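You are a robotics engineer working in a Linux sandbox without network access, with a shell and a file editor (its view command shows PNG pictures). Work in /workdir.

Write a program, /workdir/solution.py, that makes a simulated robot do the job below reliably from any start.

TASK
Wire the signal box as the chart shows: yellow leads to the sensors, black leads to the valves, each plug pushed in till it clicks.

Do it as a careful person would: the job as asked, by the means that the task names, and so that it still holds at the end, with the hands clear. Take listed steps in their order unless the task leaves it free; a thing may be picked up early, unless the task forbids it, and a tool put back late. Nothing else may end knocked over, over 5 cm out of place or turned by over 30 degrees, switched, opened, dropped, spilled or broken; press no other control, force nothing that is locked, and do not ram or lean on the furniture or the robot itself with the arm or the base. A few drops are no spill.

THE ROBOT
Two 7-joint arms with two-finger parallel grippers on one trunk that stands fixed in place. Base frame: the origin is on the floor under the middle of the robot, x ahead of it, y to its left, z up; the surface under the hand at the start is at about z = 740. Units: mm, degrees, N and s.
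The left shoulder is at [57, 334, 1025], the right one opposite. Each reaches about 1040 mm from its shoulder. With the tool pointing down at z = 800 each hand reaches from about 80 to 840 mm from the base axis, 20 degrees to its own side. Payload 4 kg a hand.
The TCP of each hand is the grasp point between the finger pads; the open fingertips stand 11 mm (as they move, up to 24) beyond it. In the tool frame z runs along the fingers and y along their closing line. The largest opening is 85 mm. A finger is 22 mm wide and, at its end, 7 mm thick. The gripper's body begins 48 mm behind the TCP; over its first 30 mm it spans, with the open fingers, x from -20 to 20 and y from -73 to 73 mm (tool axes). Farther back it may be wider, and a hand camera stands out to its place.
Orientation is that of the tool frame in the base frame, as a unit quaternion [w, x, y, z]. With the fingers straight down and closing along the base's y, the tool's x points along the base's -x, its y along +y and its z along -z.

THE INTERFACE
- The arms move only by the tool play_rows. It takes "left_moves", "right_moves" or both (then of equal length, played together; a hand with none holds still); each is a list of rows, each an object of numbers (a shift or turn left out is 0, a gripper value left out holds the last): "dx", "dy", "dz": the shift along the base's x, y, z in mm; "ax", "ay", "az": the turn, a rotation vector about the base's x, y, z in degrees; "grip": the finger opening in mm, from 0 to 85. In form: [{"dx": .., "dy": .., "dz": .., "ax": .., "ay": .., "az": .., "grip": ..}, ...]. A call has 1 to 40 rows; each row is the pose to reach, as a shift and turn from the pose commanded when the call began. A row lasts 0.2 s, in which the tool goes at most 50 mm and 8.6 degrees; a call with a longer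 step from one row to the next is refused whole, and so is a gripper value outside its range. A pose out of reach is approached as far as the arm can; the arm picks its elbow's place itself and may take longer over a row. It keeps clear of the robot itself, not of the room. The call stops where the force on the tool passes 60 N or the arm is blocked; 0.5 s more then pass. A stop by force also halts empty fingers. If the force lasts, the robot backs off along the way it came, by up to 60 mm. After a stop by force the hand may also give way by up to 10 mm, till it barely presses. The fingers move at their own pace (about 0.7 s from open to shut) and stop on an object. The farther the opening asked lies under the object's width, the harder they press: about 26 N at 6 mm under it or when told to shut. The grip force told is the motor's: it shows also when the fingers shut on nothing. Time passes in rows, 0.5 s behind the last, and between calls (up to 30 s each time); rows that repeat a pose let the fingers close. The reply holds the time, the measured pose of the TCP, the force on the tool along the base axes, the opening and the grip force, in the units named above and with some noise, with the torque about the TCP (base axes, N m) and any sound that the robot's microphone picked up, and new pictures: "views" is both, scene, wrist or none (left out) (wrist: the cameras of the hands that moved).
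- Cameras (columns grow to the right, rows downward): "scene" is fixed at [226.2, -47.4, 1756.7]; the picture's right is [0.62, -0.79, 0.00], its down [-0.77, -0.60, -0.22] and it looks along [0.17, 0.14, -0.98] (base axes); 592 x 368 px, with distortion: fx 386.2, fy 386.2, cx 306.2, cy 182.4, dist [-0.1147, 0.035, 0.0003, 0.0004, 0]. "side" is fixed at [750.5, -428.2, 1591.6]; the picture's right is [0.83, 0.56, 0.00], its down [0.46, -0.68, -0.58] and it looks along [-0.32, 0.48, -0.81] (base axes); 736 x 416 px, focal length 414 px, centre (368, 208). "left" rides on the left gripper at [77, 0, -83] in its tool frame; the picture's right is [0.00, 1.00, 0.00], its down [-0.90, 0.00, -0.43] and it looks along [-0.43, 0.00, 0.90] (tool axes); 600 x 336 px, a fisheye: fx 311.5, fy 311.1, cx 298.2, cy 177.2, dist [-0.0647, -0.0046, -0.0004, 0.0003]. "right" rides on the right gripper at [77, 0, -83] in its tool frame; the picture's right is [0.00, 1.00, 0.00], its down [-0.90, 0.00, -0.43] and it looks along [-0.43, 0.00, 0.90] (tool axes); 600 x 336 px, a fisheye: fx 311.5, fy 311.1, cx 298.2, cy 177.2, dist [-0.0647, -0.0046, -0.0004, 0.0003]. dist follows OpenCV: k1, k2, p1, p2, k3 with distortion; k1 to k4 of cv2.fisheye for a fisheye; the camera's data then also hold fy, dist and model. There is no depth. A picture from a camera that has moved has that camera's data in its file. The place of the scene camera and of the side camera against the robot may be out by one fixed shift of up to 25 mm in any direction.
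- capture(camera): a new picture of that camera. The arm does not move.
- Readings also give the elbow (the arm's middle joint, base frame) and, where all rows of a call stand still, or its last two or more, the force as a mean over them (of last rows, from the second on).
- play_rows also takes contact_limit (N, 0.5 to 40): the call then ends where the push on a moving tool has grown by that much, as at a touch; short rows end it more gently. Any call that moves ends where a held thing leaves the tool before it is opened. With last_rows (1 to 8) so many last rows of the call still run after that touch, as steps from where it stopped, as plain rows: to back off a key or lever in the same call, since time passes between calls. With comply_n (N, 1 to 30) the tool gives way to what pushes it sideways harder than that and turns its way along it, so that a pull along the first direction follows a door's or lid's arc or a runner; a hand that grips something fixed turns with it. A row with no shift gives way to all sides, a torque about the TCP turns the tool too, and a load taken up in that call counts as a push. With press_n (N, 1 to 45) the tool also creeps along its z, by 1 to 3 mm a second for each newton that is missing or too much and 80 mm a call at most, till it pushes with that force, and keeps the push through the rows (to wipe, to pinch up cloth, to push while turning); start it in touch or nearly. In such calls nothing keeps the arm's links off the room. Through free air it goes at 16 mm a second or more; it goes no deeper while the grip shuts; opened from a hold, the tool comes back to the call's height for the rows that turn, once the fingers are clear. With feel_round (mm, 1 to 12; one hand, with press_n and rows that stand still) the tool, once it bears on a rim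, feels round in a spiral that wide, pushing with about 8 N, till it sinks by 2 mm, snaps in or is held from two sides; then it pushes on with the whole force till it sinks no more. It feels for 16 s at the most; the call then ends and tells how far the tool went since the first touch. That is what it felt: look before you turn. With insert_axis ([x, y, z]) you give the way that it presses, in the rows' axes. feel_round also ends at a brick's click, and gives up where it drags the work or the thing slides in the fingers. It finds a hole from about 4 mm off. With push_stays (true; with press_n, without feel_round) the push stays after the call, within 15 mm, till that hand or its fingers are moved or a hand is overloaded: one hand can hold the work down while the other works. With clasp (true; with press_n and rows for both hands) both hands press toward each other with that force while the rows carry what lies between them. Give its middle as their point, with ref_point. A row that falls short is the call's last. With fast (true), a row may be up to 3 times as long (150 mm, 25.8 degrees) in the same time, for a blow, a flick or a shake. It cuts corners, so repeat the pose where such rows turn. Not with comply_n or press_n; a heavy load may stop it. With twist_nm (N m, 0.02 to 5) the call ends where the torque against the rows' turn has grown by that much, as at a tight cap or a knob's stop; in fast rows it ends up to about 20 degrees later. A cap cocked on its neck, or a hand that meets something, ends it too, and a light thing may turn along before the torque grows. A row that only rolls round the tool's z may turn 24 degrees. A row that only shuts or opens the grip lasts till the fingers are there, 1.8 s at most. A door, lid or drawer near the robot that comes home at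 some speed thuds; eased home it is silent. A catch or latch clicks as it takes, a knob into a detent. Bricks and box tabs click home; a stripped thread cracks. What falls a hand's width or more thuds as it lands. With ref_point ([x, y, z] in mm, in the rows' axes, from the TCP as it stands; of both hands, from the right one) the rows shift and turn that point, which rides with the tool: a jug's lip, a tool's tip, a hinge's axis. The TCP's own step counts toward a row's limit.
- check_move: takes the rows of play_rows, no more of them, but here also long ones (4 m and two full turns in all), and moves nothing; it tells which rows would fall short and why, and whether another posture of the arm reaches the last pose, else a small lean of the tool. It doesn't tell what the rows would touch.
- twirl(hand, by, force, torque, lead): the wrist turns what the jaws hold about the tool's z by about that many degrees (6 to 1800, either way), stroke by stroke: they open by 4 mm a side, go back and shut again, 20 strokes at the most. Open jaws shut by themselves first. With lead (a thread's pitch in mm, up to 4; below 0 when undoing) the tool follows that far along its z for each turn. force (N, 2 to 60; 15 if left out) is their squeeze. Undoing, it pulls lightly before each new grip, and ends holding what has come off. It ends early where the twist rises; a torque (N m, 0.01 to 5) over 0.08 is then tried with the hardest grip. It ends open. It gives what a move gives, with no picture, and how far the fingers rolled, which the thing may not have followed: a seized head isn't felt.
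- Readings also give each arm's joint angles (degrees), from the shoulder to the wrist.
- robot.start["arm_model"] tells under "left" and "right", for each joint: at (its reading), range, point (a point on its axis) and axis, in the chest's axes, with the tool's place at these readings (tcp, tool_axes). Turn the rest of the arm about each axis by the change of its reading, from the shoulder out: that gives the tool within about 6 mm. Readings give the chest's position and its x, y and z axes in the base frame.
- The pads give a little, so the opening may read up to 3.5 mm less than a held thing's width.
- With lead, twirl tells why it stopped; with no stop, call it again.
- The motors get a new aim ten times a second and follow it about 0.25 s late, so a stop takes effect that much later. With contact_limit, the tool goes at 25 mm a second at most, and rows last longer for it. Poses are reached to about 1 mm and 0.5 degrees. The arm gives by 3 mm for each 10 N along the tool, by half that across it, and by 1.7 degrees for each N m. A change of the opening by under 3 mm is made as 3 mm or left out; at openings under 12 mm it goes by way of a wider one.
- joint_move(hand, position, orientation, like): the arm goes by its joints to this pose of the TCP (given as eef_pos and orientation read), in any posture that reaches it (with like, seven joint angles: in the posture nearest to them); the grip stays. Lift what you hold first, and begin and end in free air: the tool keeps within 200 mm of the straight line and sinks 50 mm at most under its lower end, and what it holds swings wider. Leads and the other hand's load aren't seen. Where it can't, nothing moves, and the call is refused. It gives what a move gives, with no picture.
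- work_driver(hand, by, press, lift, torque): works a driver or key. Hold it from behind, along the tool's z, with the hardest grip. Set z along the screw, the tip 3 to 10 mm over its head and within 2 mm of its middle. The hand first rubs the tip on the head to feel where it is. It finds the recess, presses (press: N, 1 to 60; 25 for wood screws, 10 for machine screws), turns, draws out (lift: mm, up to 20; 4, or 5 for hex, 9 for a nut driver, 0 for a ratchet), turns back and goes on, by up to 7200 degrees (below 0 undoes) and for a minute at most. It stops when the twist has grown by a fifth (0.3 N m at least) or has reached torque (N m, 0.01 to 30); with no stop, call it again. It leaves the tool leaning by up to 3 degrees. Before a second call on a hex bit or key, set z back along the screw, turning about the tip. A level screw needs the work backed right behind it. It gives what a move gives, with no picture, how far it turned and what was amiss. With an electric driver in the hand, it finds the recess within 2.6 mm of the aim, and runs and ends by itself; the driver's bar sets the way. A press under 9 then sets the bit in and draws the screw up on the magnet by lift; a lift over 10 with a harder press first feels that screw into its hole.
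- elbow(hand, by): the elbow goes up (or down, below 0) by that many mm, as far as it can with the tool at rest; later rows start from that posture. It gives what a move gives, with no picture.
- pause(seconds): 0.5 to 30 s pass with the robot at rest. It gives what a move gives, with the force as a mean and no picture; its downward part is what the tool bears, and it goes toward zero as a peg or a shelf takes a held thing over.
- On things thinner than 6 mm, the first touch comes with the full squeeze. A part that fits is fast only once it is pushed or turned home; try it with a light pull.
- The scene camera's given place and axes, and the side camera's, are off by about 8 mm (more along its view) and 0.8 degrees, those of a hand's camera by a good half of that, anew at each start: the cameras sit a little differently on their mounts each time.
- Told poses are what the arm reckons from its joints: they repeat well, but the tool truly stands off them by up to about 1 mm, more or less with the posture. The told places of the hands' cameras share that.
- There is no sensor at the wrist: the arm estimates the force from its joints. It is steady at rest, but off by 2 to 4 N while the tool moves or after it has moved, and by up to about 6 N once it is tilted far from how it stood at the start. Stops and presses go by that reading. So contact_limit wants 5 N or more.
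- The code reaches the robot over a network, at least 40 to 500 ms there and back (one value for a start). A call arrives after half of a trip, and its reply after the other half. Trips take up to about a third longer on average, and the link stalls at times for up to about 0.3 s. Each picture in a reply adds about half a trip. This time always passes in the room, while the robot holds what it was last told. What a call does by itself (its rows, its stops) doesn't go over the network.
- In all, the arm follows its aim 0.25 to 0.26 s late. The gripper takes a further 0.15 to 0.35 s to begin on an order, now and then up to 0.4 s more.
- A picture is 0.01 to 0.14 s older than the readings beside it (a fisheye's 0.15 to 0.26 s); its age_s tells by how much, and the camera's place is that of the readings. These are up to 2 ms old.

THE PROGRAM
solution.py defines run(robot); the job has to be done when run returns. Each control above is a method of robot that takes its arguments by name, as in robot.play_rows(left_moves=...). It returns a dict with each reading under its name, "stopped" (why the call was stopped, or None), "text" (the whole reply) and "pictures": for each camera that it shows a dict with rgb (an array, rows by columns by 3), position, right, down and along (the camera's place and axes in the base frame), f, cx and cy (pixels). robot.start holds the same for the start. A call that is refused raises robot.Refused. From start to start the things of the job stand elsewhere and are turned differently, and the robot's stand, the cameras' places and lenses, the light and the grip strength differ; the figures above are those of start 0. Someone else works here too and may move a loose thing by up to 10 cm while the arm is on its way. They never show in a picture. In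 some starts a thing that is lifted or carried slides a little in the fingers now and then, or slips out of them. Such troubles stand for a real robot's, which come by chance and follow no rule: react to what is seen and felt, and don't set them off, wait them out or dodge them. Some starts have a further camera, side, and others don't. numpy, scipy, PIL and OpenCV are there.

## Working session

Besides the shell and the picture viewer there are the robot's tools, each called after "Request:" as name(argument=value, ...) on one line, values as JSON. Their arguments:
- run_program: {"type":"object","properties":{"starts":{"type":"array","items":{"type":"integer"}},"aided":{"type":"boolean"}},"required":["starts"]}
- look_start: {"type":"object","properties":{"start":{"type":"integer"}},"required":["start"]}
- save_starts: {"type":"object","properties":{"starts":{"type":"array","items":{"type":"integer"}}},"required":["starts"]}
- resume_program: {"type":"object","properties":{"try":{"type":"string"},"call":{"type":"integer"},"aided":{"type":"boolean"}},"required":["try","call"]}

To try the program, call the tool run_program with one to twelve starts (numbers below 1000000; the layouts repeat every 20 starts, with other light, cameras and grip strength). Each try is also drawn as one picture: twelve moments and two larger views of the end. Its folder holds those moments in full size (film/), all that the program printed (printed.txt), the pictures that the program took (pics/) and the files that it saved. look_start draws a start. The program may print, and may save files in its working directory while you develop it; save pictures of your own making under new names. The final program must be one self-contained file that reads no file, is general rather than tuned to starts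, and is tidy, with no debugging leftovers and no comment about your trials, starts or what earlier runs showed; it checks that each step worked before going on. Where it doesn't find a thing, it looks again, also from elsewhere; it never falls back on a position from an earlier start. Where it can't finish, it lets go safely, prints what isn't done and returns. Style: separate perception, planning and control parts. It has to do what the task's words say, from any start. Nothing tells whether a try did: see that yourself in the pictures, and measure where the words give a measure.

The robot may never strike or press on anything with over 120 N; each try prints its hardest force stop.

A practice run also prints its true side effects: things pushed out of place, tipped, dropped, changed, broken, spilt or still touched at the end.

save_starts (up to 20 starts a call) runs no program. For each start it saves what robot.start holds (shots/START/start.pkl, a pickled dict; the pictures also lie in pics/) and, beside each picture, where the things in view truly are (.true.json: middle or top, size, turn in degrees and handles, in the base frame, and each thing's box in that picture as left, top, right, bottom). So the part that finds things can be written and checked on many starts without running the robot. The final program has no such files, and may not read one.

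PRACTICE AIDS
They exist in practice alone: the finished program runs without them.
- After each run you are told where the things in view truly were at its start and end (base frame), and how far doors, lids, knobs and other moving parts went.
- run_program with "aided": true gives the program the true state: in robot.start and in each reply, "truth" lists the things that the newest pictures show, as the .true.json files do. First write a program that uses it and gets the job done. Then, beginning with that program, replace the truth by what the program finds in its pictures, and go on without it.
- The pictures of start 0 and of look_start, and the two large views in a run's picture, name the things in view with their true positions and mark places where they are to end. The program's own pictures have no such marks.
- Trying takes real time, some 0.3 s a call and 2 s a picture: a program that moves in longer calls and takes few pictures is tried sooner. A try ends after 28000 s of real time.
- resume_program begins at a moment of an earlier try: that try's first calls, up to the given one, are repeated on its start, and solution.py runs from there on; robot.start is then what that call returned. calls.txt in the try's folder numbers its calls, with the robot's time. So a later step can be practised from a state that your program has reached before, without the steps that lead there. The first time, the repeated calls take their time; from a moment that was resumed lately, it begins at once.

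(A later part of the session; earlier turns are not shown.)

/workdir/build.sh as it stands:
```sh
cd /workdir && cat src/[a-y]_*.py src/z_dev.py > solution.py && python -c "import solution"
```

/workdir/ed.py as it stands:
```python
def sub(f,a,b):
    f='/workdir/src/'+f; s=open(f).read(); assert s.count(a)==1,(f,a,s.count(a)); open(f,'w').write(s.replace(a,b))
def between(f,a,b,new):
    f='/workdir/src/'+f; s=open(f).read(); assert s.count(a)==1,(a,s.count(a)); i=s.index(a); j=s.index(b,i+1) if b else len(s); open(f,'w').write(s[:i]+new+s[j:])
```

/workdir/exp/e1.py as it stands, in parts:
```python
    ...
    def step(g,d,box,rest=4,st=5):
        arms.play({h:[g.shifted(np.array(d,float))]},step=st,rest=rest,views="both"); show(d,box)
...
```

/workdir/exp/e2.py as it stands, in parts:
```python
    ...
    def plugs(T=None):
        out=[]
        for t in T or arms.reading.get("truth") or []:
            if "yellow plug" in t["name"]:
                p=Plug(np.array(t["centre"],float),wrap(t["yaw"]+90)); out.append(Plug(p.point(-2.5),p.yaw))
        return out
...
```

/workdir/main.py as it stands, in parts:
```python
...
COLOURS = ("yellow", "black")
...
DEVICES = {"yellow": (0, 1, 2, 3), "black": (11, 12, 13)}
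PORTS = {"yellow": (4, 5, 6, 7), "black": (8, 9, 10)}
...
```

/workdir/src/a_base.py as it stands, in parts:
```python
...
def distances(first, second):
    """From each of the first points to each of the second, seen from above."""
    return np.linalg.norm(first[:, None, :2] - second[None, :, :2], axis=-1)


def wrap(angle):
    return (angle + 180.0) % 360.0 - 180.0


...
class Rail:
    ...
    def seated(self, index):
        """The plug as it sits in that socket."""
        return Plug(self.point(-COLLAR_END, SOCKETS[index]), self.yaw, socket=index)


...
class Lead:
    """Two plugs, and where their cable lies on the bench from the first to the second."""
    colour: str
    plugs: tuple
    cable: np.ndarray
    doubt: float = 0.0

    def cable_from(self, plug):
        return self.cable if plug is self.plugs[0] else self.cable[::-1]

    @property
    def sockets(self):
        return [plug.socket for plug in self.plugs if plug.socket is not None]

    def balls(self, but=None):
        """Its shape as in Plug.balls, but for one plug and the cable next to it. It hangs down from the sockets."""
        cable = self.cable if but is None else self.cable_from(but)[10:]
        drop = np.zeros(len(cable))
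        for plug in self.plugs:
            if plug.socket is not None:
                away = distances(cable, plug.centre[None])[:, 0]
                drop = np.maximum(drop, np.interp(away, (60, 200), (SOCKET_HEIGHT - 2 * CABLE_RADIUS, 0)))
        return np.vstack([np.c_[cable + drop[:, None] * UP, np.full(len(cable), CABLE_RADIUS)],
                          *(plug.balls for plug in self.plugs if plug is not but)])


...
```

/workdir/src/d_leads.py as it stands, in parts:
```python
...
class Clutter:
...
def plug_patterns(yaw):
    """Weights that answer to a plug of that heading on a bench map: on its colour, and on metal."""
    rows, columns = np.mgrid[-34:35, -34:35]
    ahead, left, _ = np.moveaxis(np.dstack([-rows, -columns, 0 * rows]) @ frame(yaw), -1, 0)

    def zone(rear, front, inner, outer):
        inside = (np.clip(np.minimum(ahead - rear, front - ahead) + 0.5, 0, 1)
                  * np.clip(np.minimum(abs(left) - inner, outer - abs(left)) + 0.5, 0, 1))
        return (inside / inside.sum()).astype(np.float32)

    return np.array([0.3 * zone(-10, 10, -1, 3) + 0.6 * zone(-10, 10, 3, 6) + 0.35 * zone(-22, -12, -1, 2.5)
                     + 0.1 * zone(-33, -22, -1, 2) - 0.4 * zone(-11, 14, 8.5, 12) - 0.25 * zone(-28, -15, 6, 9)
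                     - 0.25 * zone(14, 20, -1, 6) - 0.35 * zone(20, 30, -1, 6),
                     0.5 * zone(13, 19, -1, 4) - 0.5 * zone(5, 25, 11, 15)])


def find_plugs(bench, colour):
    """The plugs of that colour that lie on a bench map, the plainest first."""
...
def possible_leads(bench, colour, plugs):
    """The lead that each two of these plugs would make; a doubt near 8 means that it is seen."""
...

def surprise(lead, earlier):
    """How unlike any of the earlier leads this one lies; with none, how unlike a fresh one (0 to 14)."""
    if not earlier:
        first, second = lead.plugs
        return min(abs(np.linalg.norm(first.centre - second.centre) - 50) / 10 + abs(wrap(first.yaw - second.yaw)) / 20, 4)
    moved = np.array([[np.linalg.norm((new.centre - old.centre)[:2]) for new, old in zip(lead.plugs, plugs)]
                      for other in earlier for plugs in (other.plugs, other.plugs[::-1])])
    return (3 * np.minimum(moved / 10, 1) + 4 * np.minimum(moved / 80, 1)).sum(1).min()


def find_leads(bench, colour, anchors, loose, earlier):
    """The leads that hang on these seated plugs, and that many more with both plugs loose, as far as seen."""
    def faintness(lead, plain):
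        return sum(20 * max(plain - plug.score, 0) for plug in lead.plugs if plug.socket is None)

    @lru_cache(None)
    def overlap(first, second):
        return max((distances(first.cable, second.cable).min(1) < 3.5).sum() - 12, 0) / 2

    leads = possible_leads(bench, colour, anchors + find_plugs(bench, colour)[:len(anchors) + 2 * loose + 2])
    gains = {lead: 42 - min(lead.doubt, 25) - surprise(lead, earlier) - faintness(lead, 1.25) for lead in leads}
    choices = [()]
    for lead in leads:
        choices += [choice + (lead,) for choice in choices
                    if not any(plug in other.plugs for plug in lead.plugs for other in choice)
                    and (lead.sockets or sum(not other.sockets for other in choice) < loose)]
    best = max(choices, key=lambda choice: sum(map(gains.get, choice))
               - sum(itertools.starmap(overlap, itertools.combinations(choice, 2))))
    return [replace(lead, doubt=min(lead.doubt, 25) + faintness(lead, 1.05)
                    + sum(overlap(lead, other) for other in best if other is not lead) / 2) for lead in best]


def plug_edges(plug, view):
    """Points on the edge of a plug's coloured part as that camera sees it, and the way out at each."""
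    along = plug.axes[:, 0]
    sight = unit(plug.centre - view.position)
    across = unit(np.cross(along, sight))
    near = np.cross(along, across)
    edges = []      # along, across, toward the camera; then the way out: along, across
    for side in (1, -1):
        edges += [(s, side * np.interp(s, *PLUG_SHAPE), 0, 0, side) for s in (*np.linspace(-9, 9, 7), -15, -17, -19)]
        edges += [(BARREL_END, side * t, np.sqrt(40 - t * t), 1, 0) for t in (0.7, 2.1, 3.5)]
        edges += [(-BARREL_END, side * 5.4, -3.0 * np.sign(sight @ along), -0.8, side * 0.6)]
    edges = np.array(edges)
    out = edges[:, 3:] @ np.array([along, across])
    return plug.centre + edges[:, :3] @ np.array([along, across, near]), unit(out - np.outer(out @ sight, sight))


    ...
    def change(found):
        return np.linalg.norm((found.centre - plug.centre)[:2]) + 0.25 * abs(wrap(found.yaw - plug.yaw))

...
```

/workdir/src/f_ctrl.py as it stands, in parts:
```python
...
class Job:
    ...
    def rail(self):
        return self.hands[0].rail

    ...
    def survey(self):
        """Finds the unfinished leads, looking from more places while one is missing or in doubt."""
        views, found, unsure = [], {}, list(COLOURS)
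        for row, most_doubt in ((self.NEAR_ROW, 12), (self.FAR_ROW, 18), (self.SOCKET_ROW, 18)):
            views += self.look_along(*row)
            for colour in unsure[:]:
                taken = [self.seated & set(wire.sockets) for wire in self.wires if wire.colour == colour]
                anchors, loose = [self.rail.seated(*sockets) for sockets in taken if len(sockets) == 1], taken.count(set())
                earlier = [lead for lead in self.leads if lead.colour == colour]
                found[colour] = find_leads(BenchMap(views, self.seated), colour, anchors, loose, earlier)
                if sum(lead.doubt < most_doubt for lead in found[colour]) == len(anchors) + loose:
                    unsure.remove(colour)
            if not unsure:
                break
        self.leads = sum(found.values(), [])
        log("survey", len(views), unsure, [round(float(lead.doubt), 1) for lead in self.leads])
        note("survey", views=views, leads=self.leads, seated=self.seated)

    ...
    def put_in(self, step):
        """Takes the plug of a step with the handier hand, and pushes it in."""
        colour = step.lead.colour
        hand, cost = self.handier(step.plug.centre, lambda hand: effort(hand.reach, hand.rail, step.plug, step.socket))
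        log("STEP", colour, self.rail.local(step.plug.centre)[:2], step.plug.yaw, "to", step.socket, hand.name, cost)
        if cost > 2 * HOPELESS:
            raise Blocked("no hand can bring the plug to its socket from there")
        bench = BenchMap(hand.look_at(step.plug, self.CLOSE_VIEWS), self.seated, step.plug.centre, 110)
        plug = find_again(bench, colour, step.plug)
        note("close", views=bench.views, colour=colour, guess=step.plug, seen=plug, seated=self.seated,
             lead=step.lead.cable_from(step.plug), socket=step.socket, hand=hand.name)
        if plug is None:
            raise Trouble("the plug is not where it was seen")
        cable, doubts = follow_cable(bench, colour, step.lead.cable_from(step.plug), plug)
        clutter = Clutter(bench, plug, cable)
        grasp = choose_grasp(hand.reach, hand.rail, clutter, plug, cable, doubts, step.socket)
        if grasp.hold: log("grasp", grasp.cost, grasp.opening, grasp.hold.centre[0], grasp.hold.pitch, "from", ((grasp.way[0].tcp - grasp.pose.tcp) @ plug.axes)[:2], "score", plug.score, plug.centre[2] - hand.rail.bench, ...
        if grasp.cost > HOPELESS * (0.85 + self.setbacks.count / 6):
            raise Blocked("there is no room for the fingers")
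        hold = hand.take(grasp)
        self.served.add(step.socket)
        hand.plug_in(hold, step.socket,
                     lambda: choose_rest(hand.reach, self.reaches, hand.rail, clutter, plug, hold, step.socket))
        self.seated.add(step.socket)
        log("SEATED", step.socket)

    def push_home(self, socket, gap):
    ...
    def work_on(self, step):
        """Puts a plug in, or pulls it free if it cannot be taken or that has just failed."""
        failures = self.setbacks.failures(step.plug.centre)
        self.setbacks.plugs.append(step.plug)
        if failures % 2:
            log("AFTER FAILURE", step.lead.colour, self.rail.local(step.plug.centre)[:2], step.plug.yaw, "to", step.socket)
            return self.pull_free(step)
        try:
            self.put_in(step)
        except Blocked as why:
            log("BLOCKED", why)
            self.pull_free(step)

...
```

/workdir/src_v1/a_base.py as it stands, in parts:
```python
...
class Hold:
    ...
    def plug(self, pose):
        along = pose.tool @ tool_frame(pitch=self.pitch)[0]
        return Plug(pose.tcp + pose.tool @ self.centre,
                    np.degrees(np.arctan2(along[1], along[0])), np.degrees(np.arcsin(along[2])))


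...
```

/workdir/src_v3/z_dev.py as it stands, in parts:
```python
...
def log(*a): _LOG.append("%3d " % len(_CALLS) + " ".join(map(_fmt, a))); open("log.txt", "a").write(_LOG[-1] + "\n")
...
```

```bash
cd /workdir && python - <<'EOF'
from ed import *
between('d_leads.py','def surprise(','def plug_edges','''def surprise(lead, earlier):
    """How unlike any of the earlier leads this one lies; with none, how unlike a fresh one."""
    if not earlier:
        first, second = lead.plugs
        spacing = np.linalg.norm(first.centre - second.centre)
        return min(abs(spacing - 50) / 10 + abs(wrap(first.yaw - second.yaw)) / 20, 4)
    moves = [np.linalg.norm([new.centre - old.centre for new, old in zip(lead.plugs, plugs)], axis=1) / other.drift
             for other in earlier if other.sockets == lead.sockets for plugs in (other.plugs, other.plugs[::-1])]
    return min([1.2 * np.log1p(move ** 2).sum() for move in moves] + [20.0])


def find_leads(bench, colour, anchors, loose, earlier):
    """The leads that hang on these seated plugs, and that many more with both plugs loose, as far as seen.

    Of all ways to pair up the plugs, it takes the one with the plainest plugs and cables and the least change.
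    """
    def faintness(lead, plain):
        return sum(20 * max(plain - plug.score, 0) for plug in lead.plugs if plug.socket is None)

    @lru_cache(None)
    def overlap(first, second):
        return max((distances(first.cable, second.cable).min(1) < 3.5).sum() - 12, 0) / 5

    def fits(lead, choice):
        return (not any(plug in other.plugs for plug in lead.plugs for other in choice)
                and (lead.sockets or sum(not other.sockets for other in choice) < loose))

    def doubt(lead):
        margin = merits[best] - max(merit for choice, merit in merits.items() if lead not in choice)
        return min(lead.doubt, 25) + faintness(lead, 1.05) + max(8 - margin, 0)

    leads = possible_leads(bench, colour, anchors + find_plugs(bench, colour)[:len(anchors) + 2 * loose + 7])
    gains = {lead: 48 - min(lead.doubt, 25) - surprise(lead, earlier) - faintness(lead, 1.25) for lead in leads}
    merits = {(): 0.0}
    for lead in sorted(leads, key=gains.get)[-30:]:
        merits |= {choice + (lead,): merit + gains[lead] - sum(overlap(lead, other) for other in choice)
                   for choice, merit in merits.items() if fits(lead, choice)}
    best = max(merits, key=merits.get)
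    return [replace(lead, doubt=doubt(lead)) for lead in best]


''')
sub('d_leads.py','''- 0.25 * zone(14, 20, -1, 6) - 0.35 * zone(20, 30, -1, 6),
                     0.5 * zone(13, 19, -1, 4) - 0.5 * zone(5, 25, 11, 15)])''','''- 0.25 * zone(14, 20, -1, 6) - 0.3 * zone(20, 30, -1, 6),
                     0.5 * zone(13, 19, -1, 4) - 0.5 * zone(5, 25, 11, 15) - 0.25 * zone(-10, 10, -1, 6)])''')
sub('a_base.py','''    doubt: float = 0.0

''','''    doubt: float = 0.0
    drift: float = 2.0      # how far its plugs are likely to have moved since

''')
sub('f_ctrl.py','''        self.seated.add(step.socket)
        log("SEATED", step.socket)''','''        self.seated.add(step.socket)
        step.lead.plugs = tuple(self.rail.seated(step.socket) if end is step.plug else end for end in step.lead.plugs)
        log("SEATED", step.socket)''')
sub('f_ctrl.py','''        self.setbacks.plugs.append(step.plug)
''','''        self.setbacks.plugs.append(step.plug)
        step.lead.drift = 25.0
''')
EOF
sh build.sh && python t22.py 015_start33:150-180 015_start24:130-180
```

```text
33 155 4 5 y8 y8 b19 NEW[(-17, -190), (-13, -78)] b8 b7 6.3s
33 161 4 5 y8 y7 b15 b7 b7 5.9s
33 178 4 5 y7 y8 b16 b8 b10 7.0s
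24 134 8 5 y7 y7 b17 NEW[(-133, -246), (-126, -262)] b6 b13 10.0s
24 155 8 4 y7 y7 b10 b8 6.5s
24 176 8 4 y8 y7 b7 b7 NEW[(-176, -310), (-165, -276)] 6.2s
```

```bash
cd /workdir && python - <<'EOF'
from ed import *
sub('f_ctrl.py','''        views, found, unsure = [], {}, list(COLOURS)
''','''        views, found = [], {}
        unsure = [colour for colour in COLOURS if not self.seated >= {*DEVICES[colour], *PORTS[colour]}]
''')
EOF
sh build.sh && rm -rf src_v4 && cp -r src src_v4
```

```text
(no output)
```

Request:
run_program(starts=[36,37,38,39,40,41,43,49,44,47,53,46], aided=true)

```text
start 36: the program ran to its end; ended at 953 s after 351 calls; force stops 0; side effects: none; picture: runs/016_start36/film.png
truly, at the start (base frame, mm): yellow lead middle [395.0, 176.0, 743.0]; yellow plug middle [519.0, 200.0, 746.0], turned -90.0 degrees; yellow plug middle [519.0, 150.0, 746.0], turned -90.0 degrees; yellow lead middle [384.0, 89.0, 743.0]; yellow plug middle [510.0, 99.0, 746.0], turned -97.0 degrees; yellow plug middle [504.0, 50.0, 746.0], turned -97.0 degrees; yellow lead middle [457.0, 35.0, 744.0]; yellow plug middle [581.0, 46.0, 746.0], turned -95.0 degrees; yellow plug middle [577.0, -4.0, 746.0], turned -95.0 degrees; yellow lead middle [457.0, -53.0, 743.0]; yellow plug middle [582.0, -74.0, 746.0], turned -111.0 degrees; yellow plug middle [565.0, -121.0, 746.0], turned -111.0 degrees; black lead middle [459.0, -192.0, 743.0]; black plug middle [584.0, -173.0, 746.0], turned -93.0 degrees; black plug middle [582.0, -223.0, 746.0], turned -93.0 degrees; black lead middle [376.0, -265.0, 743.0]
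truly, at the end (base frame, mm): yellow lead middle [511.0, 91.0, 765.0]; yellow plug middle [617.0, 220.0, 782.0], turned -89.0 degrees; yellow plug middle [617.0, -30.0, 782.0], turned -91.0 degrees; yellow lead middle [517.0, 36.0, 762.0]; yellow plug middle [616.0, 170.0, 782.0], turned -89.0 degrees; yellow plug middle [616.0, -109.0, 781.0], turned -93.0 degrees; yellow lead middle [502.0, 89.0, 764.0]; yellow plug middle [617.0, 120.0, 782.0], turned -90.0 degrees; yellow plug middle [617.0, 10.0, 782.0], turned -90.0 degrees; yellow lead middle [498.0, 3.0, 761.0]; yellow plug middle [617.0, 70.0, 782.0], turned -90.0 degrees; yellow plug middle [617.0, -70.0, 782.0], turned -90.0 degrees; black lead middle [498.0, -291.0, 760.0]; black plug middle [617.0, -230.0, 782.0], turned -90.0 degrees; black plug middle [617.0, -360.0, 782.0], turned -90.0 degrees; black lead middle [515.0, -284.0, 766.0]
All leads are wired as the chart shows.
time 952.7 snaps 14 blocked 1 pops 0 troubles 0

start 37: the program ran to its end; ended at 1563 s after 568 calls; force stops 0; side effects: none; picture: runs/016_start37/film.png
truly, at the start (base frame, mm): yellow lead middle [491.0, 261.0, 743.0]; yellow plug middle [594.0, 332.0, 746.0], turned -68.0 degrees; yellow plug middle [617.0, 287.0, 746.0], turned -70.0 degrees; yellow lead middle [423.0, 182.0, 745.0]; yellow plug middle [548.0, 190.0, 746.0], turned 95.0 degrees; yellow plug middle [533.0, 140.0, 747.0], turned 62.0 degrees; yellow lead middle [502.0, 77.0, 743.0]; yellow plug middle [624.0, 110.0, 746.0], turned -86.0 degrees; yellow plug middle [628.0, 60.0, 746.0], turned -86.0 degrees; yellow lead middle [516.0, -51.0, 743.0]; yellow plug middle [631.0, 1.0, 746.0], turned -77.0 degrees; yellow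 plug middle [642.0, -48.0, 746.0], turned -77.0 degrees; black lead middle [446.0, -157.0, 744.0]; black plug middle [566.0, -103.0, 746.0], turned -73.0 degrees; black plug middle [564.0, -147.0, 746.0], turned -72.0 degrees; black lead middle [421.0, -213.0, 744.0]
truly, at the end (base frame, mm): yellow lead middle [561.0, 196.0, 766.0]; yellow plug middle [666.0, 320.0, 782.0], turned -89.0 degrees; yellow plug middle [667.0, 70.0, 782.0], turned -91.0 degrees; yellow lead middle [561.0, 113.0, 763.0]; yellow plug middle [666.0, 170.0, 781.0], turned 90.0 degrees; yellow plug middle [665.0, 31.0, 782.0], turned 87.0 degrees; yellow lead middle [568.0, 133.0, 768.0]; yellow plug middle [667.0, 220.0, 782.0], turned 90.0 degrees; yellow plug middle [667.0, 110.0, 782.0], turned 90.0 degrees; yellow lead middle [566.0, 137.0, 771.0]; yellow plug middle [666.0, 270.0, 782.0], turned -89.0 degrees; yellow plug middle [666.0, -9.0, 782.0], turned -93.0 degrees; black lead middle [548.0, -209.0, 765.0]; black plug middle [666.0, -130.0, 782.0], turned -89.0 degrees; black plug middle [667.0, -260.0, 782.0], turned -90.0 degrees; black lead middle [546.0, -143.0, 764.0]
All leads are wired as the chart shows.
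time 1563.3 snaps 16 blocked 6 pops 1 troubles 9

start 38: the program ran to its end; ended at 987 s after 359 calls; force stops 0; side effects: none; picture: runs/016_start38/film.png
truly, at the start (base frame, mm): yellow lead middle [449.0, 248.0, 743.0]; yellow plug middle [567.0, 294.0, 746.0], turned -80.0 degrees; yellow plug middle [575.0, 244.0, 746.0], turned -80.0 degrees; yellow lead middle [522.0, 169.0, 745.0]; yellow plug middle [649.0, 188.0, 746.0], turned -92.0 degrees; yellow plug middle [643.0, 142.0, 747.0], turned -90.0 degrees; yellow lead middle [514.0, 144.0, 744.0]; yellow plug middle [629.0, 99.0, 746.0], turned -125.0 degrees; yellow plug middle [610.0, 57.0, 746.0], turned -125.0 degrees; yellow lead middle [504.0, -6.0, 743.0]; yellow plug middle [630.0, -7.0, 746.0], turned -102.0 degrees; yellow plug middle [620.0, -56.0, 746.0], turned -102.0 degrees; black lead middle [441.0, -218.0, 745.0]; black plug middle [534.0, -126.0, 746.0], turned -56.0 degrees; black plug middle [555.0, -175.0, 746.0], turned -52.0 degrees; black lead middle [425.0, -240.0, 744.0]
truly, at the end (base frame, mm): yellow lead middle [560.0, 144.0, 768.0]; yellow plug middle [667.0, 270.0, 782.0], turned -90.0 degrees; yellow plug middle [667.0, 20.0, 782.0], turned -90.0 degrees; yellow lead middle [546.0, 120.0, 760.0]; yellow plug middle [667.0, 170.0, 782.0], turned -90.0 degrees; yellow plug middle [666.0, 61.0, 781.0], turned -93.0 degrees; yellow lead middle [548.0, 48.0, 760.0]; yellow plug middle [667.0, 120.0, 782.0], turned -90.0 degrees; yellow plug middle [666.0, -20.0, 782.0], turned -90.0 degrees; yellow lead middle [566.0, 80.0, 768.0]; yellow plug middle [667.0, 220.0, 782.0], turned -89.0 degrees; yellow plug middle [666.0, -60.0,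 782.0], turned -90.0 degrees; black lead middle [552.0, -219.0, 764.0]; black plug middle [667.0, -140.0, 782.0], turned -90.0 degrees; black plug middle [667.0, -250.0, 782.0], turned -90.0 degrees; black lead middle [565.0, -235.0, 766.0]
All leads are wired as the chart shows.
time 986.6 snaps 14 blocked 2 pops 0 troubles 0

start 39: the program ran to its end; ended at 1073 s after 393 calls; force stops 0; side effects: none; picture: runs/016_start39/film.png
truly, at the start (base frame, mm): yellow lead middle [570.0, 401.0, 743.0]; yellow plug middle [695.0, 414.0, 746.0], turned -95.0 degrees; yellow plug middle [691.0, 365.0, 746.0], turned -95.0 degrees; yellow lead middle [495.0, 278.0, 743.0]; yellow plug middle [621.0, 262.0, 746.0], turned -108.0 degrees; yellow plug middle [605.0, 215.0, 746.0], turned -108.0 degrees; yellow lead middle [567.0, 117.0, 743.0]; yellow plug middle [676.0, 182.0, 746.0], turned -70.0 degrees; yellow plug middle [692.0, 135.0, 746.0], turned -70.0 degrees; yellow lead middle [545.0, 47.0, 743.0]; yellow plug middle [662.0, 95.0, 746.0], turned -79.0 degrees; yellow plug middle [672.0, 45.0, 746.0], turned -79.0 degrees; black lead middle [531.0, -100.0, 743.0]; black plug middle [638.0, -33.0, 746.0], turned -67.0 degrees; black plug middle [656.0, -80.0, 746.0], turned -72.0 degrees; black lead middle [502.0, -141.0, 744.0]
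truly, at the end (base frame, mm): yellow lead middle [610.0, 244.0, 768.0]; yellow plug middle [716.0, 370.0, 782.0], turned -90.0 degrees; yellow plug middle [717.0, 120.0, 782.0], turned -90.0 degrees; yellow lead middle [617.0, 179.0, 767.0]; yellow plug middle [717.0, 320.0, 782.0], turned -89.0 degrees; yellow plug middle [717.0, 40.0, 782.0], turned -90.0 degrees; yellow lead middle [596.0, 216.0, 760.0]; yellow plug middle [716.0, 270.0, 782.0], turned -90.0 degrees; yellow plug middle [716.0, 160.0, 782.0], turned -90.0 degrees; yellow lead middle [598.0, 151.0, 762.0]; yellow plug middle [717.0, 220.0, 782.0], turned -90.0 degrees; yellow plug middle [717.0, 80.0, 782.0], turned -90.0 degrees; black lead middle [615.0, -134.0, 766.0]; black plug middle [717.0, 0.0, 782.0], turned -90.0 degrees; black plug middle [717.0, -270.0, 782.0], turned -90.0 degrees; black lead middle [596.0, -96.0, 762.0]
All leads are wired as the chart shows.
time 1072.7 snaps 14 blocked 3 pops 0 troubles 1

start 40: the program ran to its end; ended at 984 s after 362 calls; force stops 0; side effects: none; picture: runs/016_start40/film.png
truly, at the start (base frame, mm): yellow lead middle [346.0, 329.0, 743.0]; yellow plug middle [472.0, 330.0, 746.0], turned -101.0 degrees; yellow plug middle [463.0, 281.0, 746.0], turned -101.0 degrees; yellow lead middle [424.0, 228.0, 743.0]; yellow plug middle [549.0, 242.0, 746.0], turned -95.0 degrees; yellow plug middle [545.0, 193.0, 746.0], turned -95.0 degrees; yellow lead middle [349.0, 58.0, 743.0]; yellow plug middle [455.0, 126.0, 746.0], turned -69.0 degrees; yellow plug middle [473.0, 79.0, 746.0], turned -69.0 degrees; yellow lead middle [418.0, -35.0, 743.0]; yellow plug middle [541.0, -4.0, 746.0], turned -87.0 degrees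; yellow plug middle [543.0, -54.0, 746.0], turned -87.0 degrees; black lead middle [383.0, -128.0, 743.0]; black plug middle [507.0, -102.0, 746.0], turned -90.0 degrees; black plug middle [507.0, -152.0, 746.0], turned -90.0 degrees; black lead middle [361.0, -195.0, 744.0]
truly, at the end (base frame, mm): yellow lead middle [466.0, 128.0, 770.0]; yellow plug middle [567.0, 270.0, 782.0], turned -90.0 degrees; yellow plug middle [567.0, -10.0, 782.0], turned -90.0 degrees; yellow lead middle [447.0, 163.0, 759.0]; yellow plug middle [567.0, 220.0, 782.0], turned -90.0 degrees; yellow plug middle [567.0, 110.0, 782.0], turned -90.0 degrees; yellow lead middle [460.0, 185.0, 764.0]; yellow plug middle [566.0, 319.0, 782.0], turned -86.0 degrees; yellow plug middle [567.0, 70.0, 782.0], turned -90.0 degrees; yellow lead middle [448.0, 101.0, 763.0]; yellow plug middle [567.0, 170.0, 782.0], turned -90.0 degrees; yellow plug middle [567.0, 30.0, 782.0], turned -90.0 degrees; black lead middle [447.0, -195.0, 760.0]; black plug middle [567.0, -130.0, 782.0], turned -90.0 degrees; black plug middle [566.0, -260.0, 782.0], turned -90.0 degrees; black lead middle [489.0, -163.0, 768.0]
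All leads are wired as the chart shows.
time 983.7 snaps 14 blocked 1 pops 0 troubles 0

start 41: the program ran to its end; ended at 1098 s after 385 calls; force stops 0; side effects: none; picture: runs/016_start41/film.png
truly, at the start (base frame, mm): yellow lead middle [467.0, 366.0, 743.0]; yellow plug middle [594.0, 360.0, 746.0], turned -104.0 degrees; yellow plug middle [582.0, 312.0, 746.0], turned -104.0 degrees; yellow lead middle [574.0, 345.0, 744.0]; yellow plug middle [697.0, 321.0, 746.0], turned -115.0 degrees; yellow plug middle [676.0, 275.0, 746.0], turned -115.0 degrees; yellow lead middle [523.0, 208.0, 743.0]; yellow plug middle [642.0, 164.0, 746.0], turned -122.0 degrees; yellow plug middle [615.0, 121.0, 746.0], turned -122.0 degrees; yellow lead middle [491.0, 45.0, 743.0]; yellow plug middle [618.0, 49.0, 746.0], turned -99.0 degrees; yellow plug middle [609.0, 0.0, 746.0], turned -99.0 degrees; black lead middle [489.0, -71.0, 743.0]; black plug middle [613.0, -47.0, 746.0], turned -91.0 degrees; black plug middle [613.0, -97.0, 746.0], turned -91.0 degrees; black lead middle [564.0, -43.0, 744.0]
truly, at the end (base frame, mm): yellow lead middle [611.0, 244.0, 765.0]; yellow plug middle [717.0, 370.0, 782.0], turned -90.0 degrees; yellow plug middle [717.0, 120.0, 782.0], turned -91.0 degrees; yellow lead middle [597.0, 215.0, 760.0]; yellow plug middle [717.0, 270.0, 782.0], turned -90.0 degrees; yellow plug middle [716.0, 160.0, 782.0], turned -90.0 degrees; yellow lead middle [598.0, 157.0, 761.0]; yellow plug middle [717.0, 220.0, 782.0], turned -90.0 degrees; yellow plug middle [717.0, 80.0, 781.0], turned -90.0 degrees; yellow lead middle [616.0, 180.0, 769.0]; yellow plug middle [716.0, 320.0, 782.0], turned -90.0 degrees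; yellow plug middle [717.0, 40.0, 782.0], turned -90.0 degrees; black lead middle [603.0, -162.0, 760.0]; black plug middle [716.0, -81.0, 782.0], turned -87.0 degrees; black plug middle [716.0, -211.0, 781.0], turned -87.0 degrees; black lead middle [598.0, -109.0, 762.0]
All leads are wired as the chart shows.
time 1097.9 snaps 14 blocked 1 pops 0 troubles 1

start 43: the program ran to its end; ended at 1123 s after 419 calls; force stops 0; side effects: none; picture: runs/016_start43/film.png
truly, at the start (base frame, mm): yellow lead middle [554.0, 223.0, 743.0]; yellow plug middle [678.0, 247.0, 746.0], turned -91.0 degrees; yellow plug middle [678.0, 197.0, 746.0], turned -91.0 degrees; yellow lead middle [527.0, 155.0, 743.0]; yellow plug middle [653.0, 166.0, 746.0], turned -96.0 degrees; yellow plug middle [647.0, 116.0, 746.0], turned -97.0 degrees; yellow lead middle [523.0, 1.0, 743.0]; yellow plug middle [638.0, 55.0, 746.0], turned -76.0 degrees; yellow plug middle [650.0, 6.0, 746.0], turned -76.0 degrees; yellow lead middle [512.0, -92.0, 743.0]; yellow plug middle [630.0, -46.0, 746.0], turned -80.0 degrees; yellow plug middle [639.0, -96.0, 746.0], turned -80.0 degrees; black lead middle [542.0, -178.0, 743.0]; black plug middle [661.0, -135.0, 746.0], turned -82.0 degrees; black plug middle [668.0, -184.0, 746.0], turned -82.0 degrees; black lead middle [483.0, -315.0, 744.0]
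truly, at the end (base frame, mm): yellow lead middle [610.0, 143.0, 766.0]; yellow plug middle [717.0, 270.0, 782.0], turned -89.0 degrees; yellow plug middle [717.0, 20.0, 782.0], turned -90.0 degrees; yellow lead middle [597.0, 119.0, 760.0]; yellow plug middle [717.0, 170.0, 782.0], turned -90.0 degrees; yellow plug middle [717.0, 60.0, 782.0], turned -90.0 degrees; yellow lead middle [599.0, 42.0, 763.0]; yellow plug middle [717.0, 120.0, 782.0], turned -90.0 degrees; yellow plug middle [717.0, -20.0, 782.0], turned -90.0 degrees; yellow lead middle [617.0, 80.0, 766.0]; yellow plug middle [717.0, 220.0, 782.0], turned -90.0 degrees; yellow plug middle [717.0, -60.0, 782.0], turned -90.0 degrees; black lead middle [599.0, -233.0, 764.0]; black plug middle [717.0, -180.0, 782.0], turned -90.0 degrees; black plug middle [717.0, -310.0, 782.0], turned -91.0 degrees; black lead middle [623.0, -213.0, 765.0]
All leads are wired as the chart shows.
time 1123.0 snaps 14 blocked 5 pops 0 troubles 1

start 49: the program ran to its end; ended at 979 s after 351 calls; force stops 0; side effects: none; picture: runs/016_start49/film.png
truly, at the start (base frame, mm): yellow lead middle [523.0, 266.0, 743.0]; yellow plug middle [650.0, 264.0, 746.0], turned -102.0 degrees; yellow plug middle [639.0, 216.0, 746.0], turned -102.0 degrees; yellow lead middle [514.0, 100.0, 743.0]; yellow plug middle [633.0, 142.0, 746.0], turned -82.0 degrees; yellow plug middle [641.0, 93.0, 746.0], turned -82.0 degrees; yellow lead middle [510.0, -53.0, 743.0]; yellow plug middle [613.0, 10.0, 746.0], turned -76.0 degrees; yellow plug middle [640.0, -34.0, 746.0], turned -69.0 degrees; yellow lead middle [454.0, -83.0, 745.0]; yellow plug middle [583.0, -103.0, 747.0], turned -105.0 degrees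; yellow plug middle [558.0, -144.0, 746.0], turned -104.0 degrees; black lead middle [431.0, -199.0, 743.0]; black plug middle [557.0, -182.0, 746.0], turned -94.0 degrees; black plug middle [553.0, -232.0, 746.0], turned -94.0 degrees; black lead middle [525.0, -241.0, 744.0]
truly, at the end (base frame, mm): yellow lead middle [561.0, 101.0, 768.0]; yellow plug middle [667.0, 220.0, 782.0], turned -90.0 degrees; yellow plug middle [667.0, -30.0, 782.0], turned -91.0 degrees; yellow lead middle [567.0, 29.0, 766.0]; yellow plug middle [667.0, 169.0, 782.0], turned -88.0 degrees; yellow plug middle [667.0, -110.0, 782.0], turned -91.0 degrees; yellow lead middle [547.0, 65.0, 760.0]; yellow plug middle [667.0, 120.0, 782.0], turned -90.0 degrees; yellow plug middle [666.0, 10.0, 783.0], turned -90.0 degrees; yellow lead middle [547.0, 1.0, 763.0]; yellow plug middle [666.0, 70.0, 782.0], turned -90.0 degrees; yellow plug middle [666.0, -70.0, 782.0], turned -90.0 degrees; black lead middle [564.0, -285.0, 765.0]; black plug middle [666.0, -150.0, 782.0], turned -89.0 degrees; black plug middle [666.0, -420.0, 782.0], turned -90.0 degrees; black lead middle [547.0, -250.0, 761.0]
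All leads are wired as the chart shows.
time 978.6 snaps 14 blocked 1 pops 0 troubles 0

start 44: the program ran to its end; ended at 1767 s after 598 calls; force stops 0; side effects: none; picture: runs/016_start44/film.png
truly, at the start (base frame, mm): yellow lead middle [539.0, 344.0, 743.0]; yellow plug middle [659.0, 303.0, 746.0], turned -120.0 degrees; yellow plug middle [633.0, 260.0, 746.0], turned -120.0 degrees; yellow lead middle [521.0, 91.0, 744.0]; yellow plug middle [611.0, 179.0, 746.0], turned -58.0 degrees; yellow plug middle [636.0, 141.0, 747.0], turned -59.0 degrees; yellow lead middle [561.0, 109.0, 746.0]; yellow plug middle [677.0, 101.0, 747.0], turned 97.0 degrees; yellow plug middle [675.0, 56.0, 746.0], turned 60.0 degrees; yellow lead middle [547.0, -77.0, 743.0]; yellow plug middle [658.0, -15.0, 746.0], turned -72.0 degrees; yellow plug middle [673.0, -63.0, 746.0], turned -72.0 degrees; black lead middle [551.0, -202.0, 744.0]; black plug middle [643.0, -106.0, 746.0], turned -54.0 degrees; black plug middle [661.0, -156.0, 746.0], turned -51.0 degrees; black lead middle [474.0, -305.0, 744.0]
truly, at the end (base frame, mm): yellow lead middle [597.0, 50.0, 764.0]; yellow plug middle [717.0, 120.0, 782.0], turned -90.0 degrees; yellow plug middle [717.0, -20.0, 782.0], turned -91.0 degrees; yellow lead middle [620.0, 142.0, 759.0]; yellow plug middle [715.0, 269.0, 782.0], turned -87.0 degrees; yellow plug middle [715.0, 21.0, 782.0], turned -92.0 degrees; yellow lead middle [597.0, 114.0, 761.0]; yellow plug middle [717.0, 170.0, 782.0], turned -90.0 degrees; yellow plug middle [717.0, 60.0, 782.0], turned -90.0 degrees; yellow lead middle [617.0, 72.0, 767.0]; yellow plug middle [717.0, 220.0, 782.0], turned -89.0 degrees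; yellow plug middle [716.0, -60.0, 782.0], turned -90.0 degrees; black lead middle [622.0, -219.0, 781.0]; black plug middle [716.0, -180.0, 782.0], turned -89.0 degrees; black plug middle [716.0, -310.0, 782.0], turned -90.0 degrees; black lead middle [631.0, -219.0, 778.0]
All leads are wired as the chart shows.
time 1766.8 snaps 15 blocked 5 pops 1 troubles 10

start 47: the program ran to its end; ended at 1122 s after 360 calls; force stops 0; side effects: none; picture: runs/016_start47/film.png
truly, at the start (base frame, mm): yellow lead middle [515.0, 282.0, 743.0]; yellow plug middle [640.0, 300.0, 746.0], turned -93.0 degrees; yellow plug middle [637.0, 250.0, 746.0], turned -93.0 degrees; yellow lead middle [405.0, 91.0, 744.0]; yellow plug middle [529.0, 97.0, 746.0], turned -99.0 degrees; yellow plug middle [527.0, 64.0, 746.0], turned -94.0 degrees; yellow lead middle [476.0, 63.0, 743.0]; yellow plug middle [608.0, 57.0, 746.0], turned -105.0 degrees; yellow plug middle [584.0, 11.0, 746.0], turned -95.0 degrees; yellow lead middle [512.0, -56.0, 743.0]; yellow plug middle [637.0, -37.0, 746.0], turned -93.0 degrees; yellow plug middle [634.0, -87.0, 746.0], turned -93.0 degrees; black lead middle [422.0, -124.0, 743.0]; black plug middle [548.0, -115.0, 746.0], turned -98.0 degrees; black plug middle [541.0, -165.0, 746.0], turned -98.0 degrees; black lead middle [455.0, -263.0, 745.0]
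truly, at the end (base frame, mm): yellow lead middle [560.0, 145.0, 766.0]; yellow plug middle [666.0, 270.0, 782.0], turned -90.0 degrees; yellow plug middle [667.0, 20.0, 782.0], turned -91.0 degrees; yellow lead middle [546.0, 117.0, 760.0]; yellow plug middle [667.0, 170.0, 782.0], turned -90.0 degrees; yellow plug middle [666.0, 60.0, 781.0], turned -88.0 degrees; yellow lead middle [568.0, 76.0, 767.0]; yellow plug middle [666.0, 220.0, 783.0], turned -88.0 degrees; yellow plug middle [667.0, -60.0, 782.0], turned -90.0 degrees; yellow lead middle [549.0, 62.0, 760.0]; yellow plug middle [667.0, 120.0, 782.0], turned -91.0 degrees; yellow plug middle [667.0, -20.0, 782.0], turned -90.0 degrees; black lead middle [546.0, -196.0, 763.0]; black plug middle [667.0, -140.0, 782.0], turned -90.0 degrees; black plug middle [667.0, -250.0, 782.0], turned -90.0 degrees; black lead middle [558.0, -243.0, 766.0]
All leads are wired as the chart shows.
time 1122.3 snaps 14 blocked 2 pops 0 troubles 0

start 53: the program ran to its end; ended at 1164 s after 413 calls; force stops 0; side effects: none; picture: runs/016_start53/film.png
truly, at the start (base frame, mm): yellow lead middle [525.0, 488.0, 743.0]; yellow plug middle [647.0, 453.0, 746.0], turned -117.0 degrees; yellow plug middle [624.0, 408.0, 746.0], turned -117.0 degrees; yellow lead middle [455.0, 238.0, 743.0]; yellow plug middle [550.0, 321.0, 746.0], turned -60.0 degrees; yellow plug middle [575.0, 278.0, 746.0], turned -60.0 degrees; yellow lead middle [498.0, 156.0, 743.0]; yellow plug middle [606.0, 222.0, 746.0], turned -70.0 degrees; yellow plug middle [623.0, 175.0, 746.0], turned -70.0 degrees; yellow lead middle [470.0, 36.0, 745.0]; yellow plug middle [561.0, 124.0, 746.0], turned -58.0 degrees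; yellow plug middle [588.0, 80.0, 747.0], turned -55.0 degrees; black lead middle [492.0, 23.0, 744.0]; black plug middle [618.0, 7.0, 746.0], turned -104.0 degrees; black plug middle [603.0, -34.0, 746.0], turned -106.0 degrees; black lead middle [456.0, -107.0, 744.0]
truly, at the end (base frame, mm): yellow lead middle [560.0, 298.0, 765.0]; yellow plug middle [666.0, 420.0, 782.0], turned -90.0 degrees; yellow plug middle [667.0, 170.0, 782.0], turned -90.0 degrees; yellow lead middle [550.0, 278.0, 757.0]; yellow plug middle [667.0, 320.0, 782.0], turned -90.0 degrees; yellow plug middle [666.0, 211.0, 782.0], turned -92.0 degrees; yellow lead middle [568.0, 226.0, 763.0]; yellow plug middle [667.0, 369.0, 782.0], turned -88.0 degrees; yellow plug middle [666.0, 90.0, 782.0], turned -90.0 degrees; yellow lead middle [585.0, 144.0, 766.0]; yellow plug middle [666.0, 270.0, 782.0], turned -91.0 degrees; yellow plug middle [667.0, 130.0, 782.0], turned -89.0 degrees; black lead middle [555.0, -12.0, 760.0]; black plug middle [665.0, 10.0, 781.0], turned -90.0 degrees; black plug middle [666.0, -100.0, 781.0], turned -88.0 degrees; black lead middle [549.0, -105.0, 757.0]
All leads are wired as the chart shows.
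time 1163.9 snaps 14 blocked 4 pops 0 troubles 1

start 46: the program ran to its end; ended at 899 s after 327 calls; force stops 0; side effects: none; picture: runs/016_start46/film.png
truly, at the start (base frame, mm): yellow lead middle [537.0, 437.0, 743.0]; yellow plug middle [659.0, 403.0, 746.0], turned -117.0 degrees; yellow plug middle [636.0, 358.0, 746.0], turned -117.0 degrees; yellow lead middle [478.0, 212.0, 743.0]; yellow plug middle [598.0, 251.0, 746.0], turned -83.0 degrees; yellow plug middle [604.0, 201.0, 746.0], turned -83.0 degrees; yellow lead middle [563.0, 131.0, 743.0]; yellow plug middle [677.0, 183.0, 746.0], turned -76.0 degrees; yellow plug middle [689.0, 135.0, 746.0], turned -77.0 degrees; yellow lead middle [512.0, 47.0, 743.0]; yellow plug middle [633.0, 91.0, 746.0], turned -81.0 degrees; yellow plug middle [636.0, 41.0, 746.0], turned -81.0 degrees; black lead middle [475.0, -42.0, 745.0]; black plug middle [594.0, -16.0, 746.0], turned 106.0 degrees; black plug middle [585.0, -97.0, 747.0], turned 59.0 degrees; black lead middle [479.0, -124.0, 743.0]
truly, at the end (base frame, mm): yellow lead middle [610.0, 244.0, 765.0]; yellow plug middle [717.0, 370.0, 782.0], turned -89.0 degrees; yellow plug middle [716.0, 120.0, 782.0], turned -90.0 degrees; yellow lead middle [618.0, 181.0, 766.0]; yellow plug middle [717.0, 320.0, 782.0], turned -89.0 degrees; yellow plug middle [717.0, 40.0, 782.0], turned -90.0 degrees; yellow lead middle [597.0, 216.0, 759.0]; yellow plug middle [716.0, 270.0, 782.0], turned -90.0 degrees; yellow plug middle [717.0, 160.0, 782.0], turned -90.0 degrees; yellow lead middle [597.0, 153.0, 763.0]; yellow plug middle [717.0, 220.0, 781.0], turned -90.0 degrees; yellow plug middle [717.0, 80.0, 782.0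], turned -90.0 degrees; black lead middle [607.0, -141.0, 765.0]; black plug middle [717.0, -80.0, 781.0], turned 90.0 degrees; black plug middle [717.0, -210.0, 782.0], turned 90.0 degrees; black lead middle [605.0, -123.0, 764.0]
All leads are wired as the chart shows.
time 898.9 snaps 14 blocked 0 pops 0 troubles 0
```

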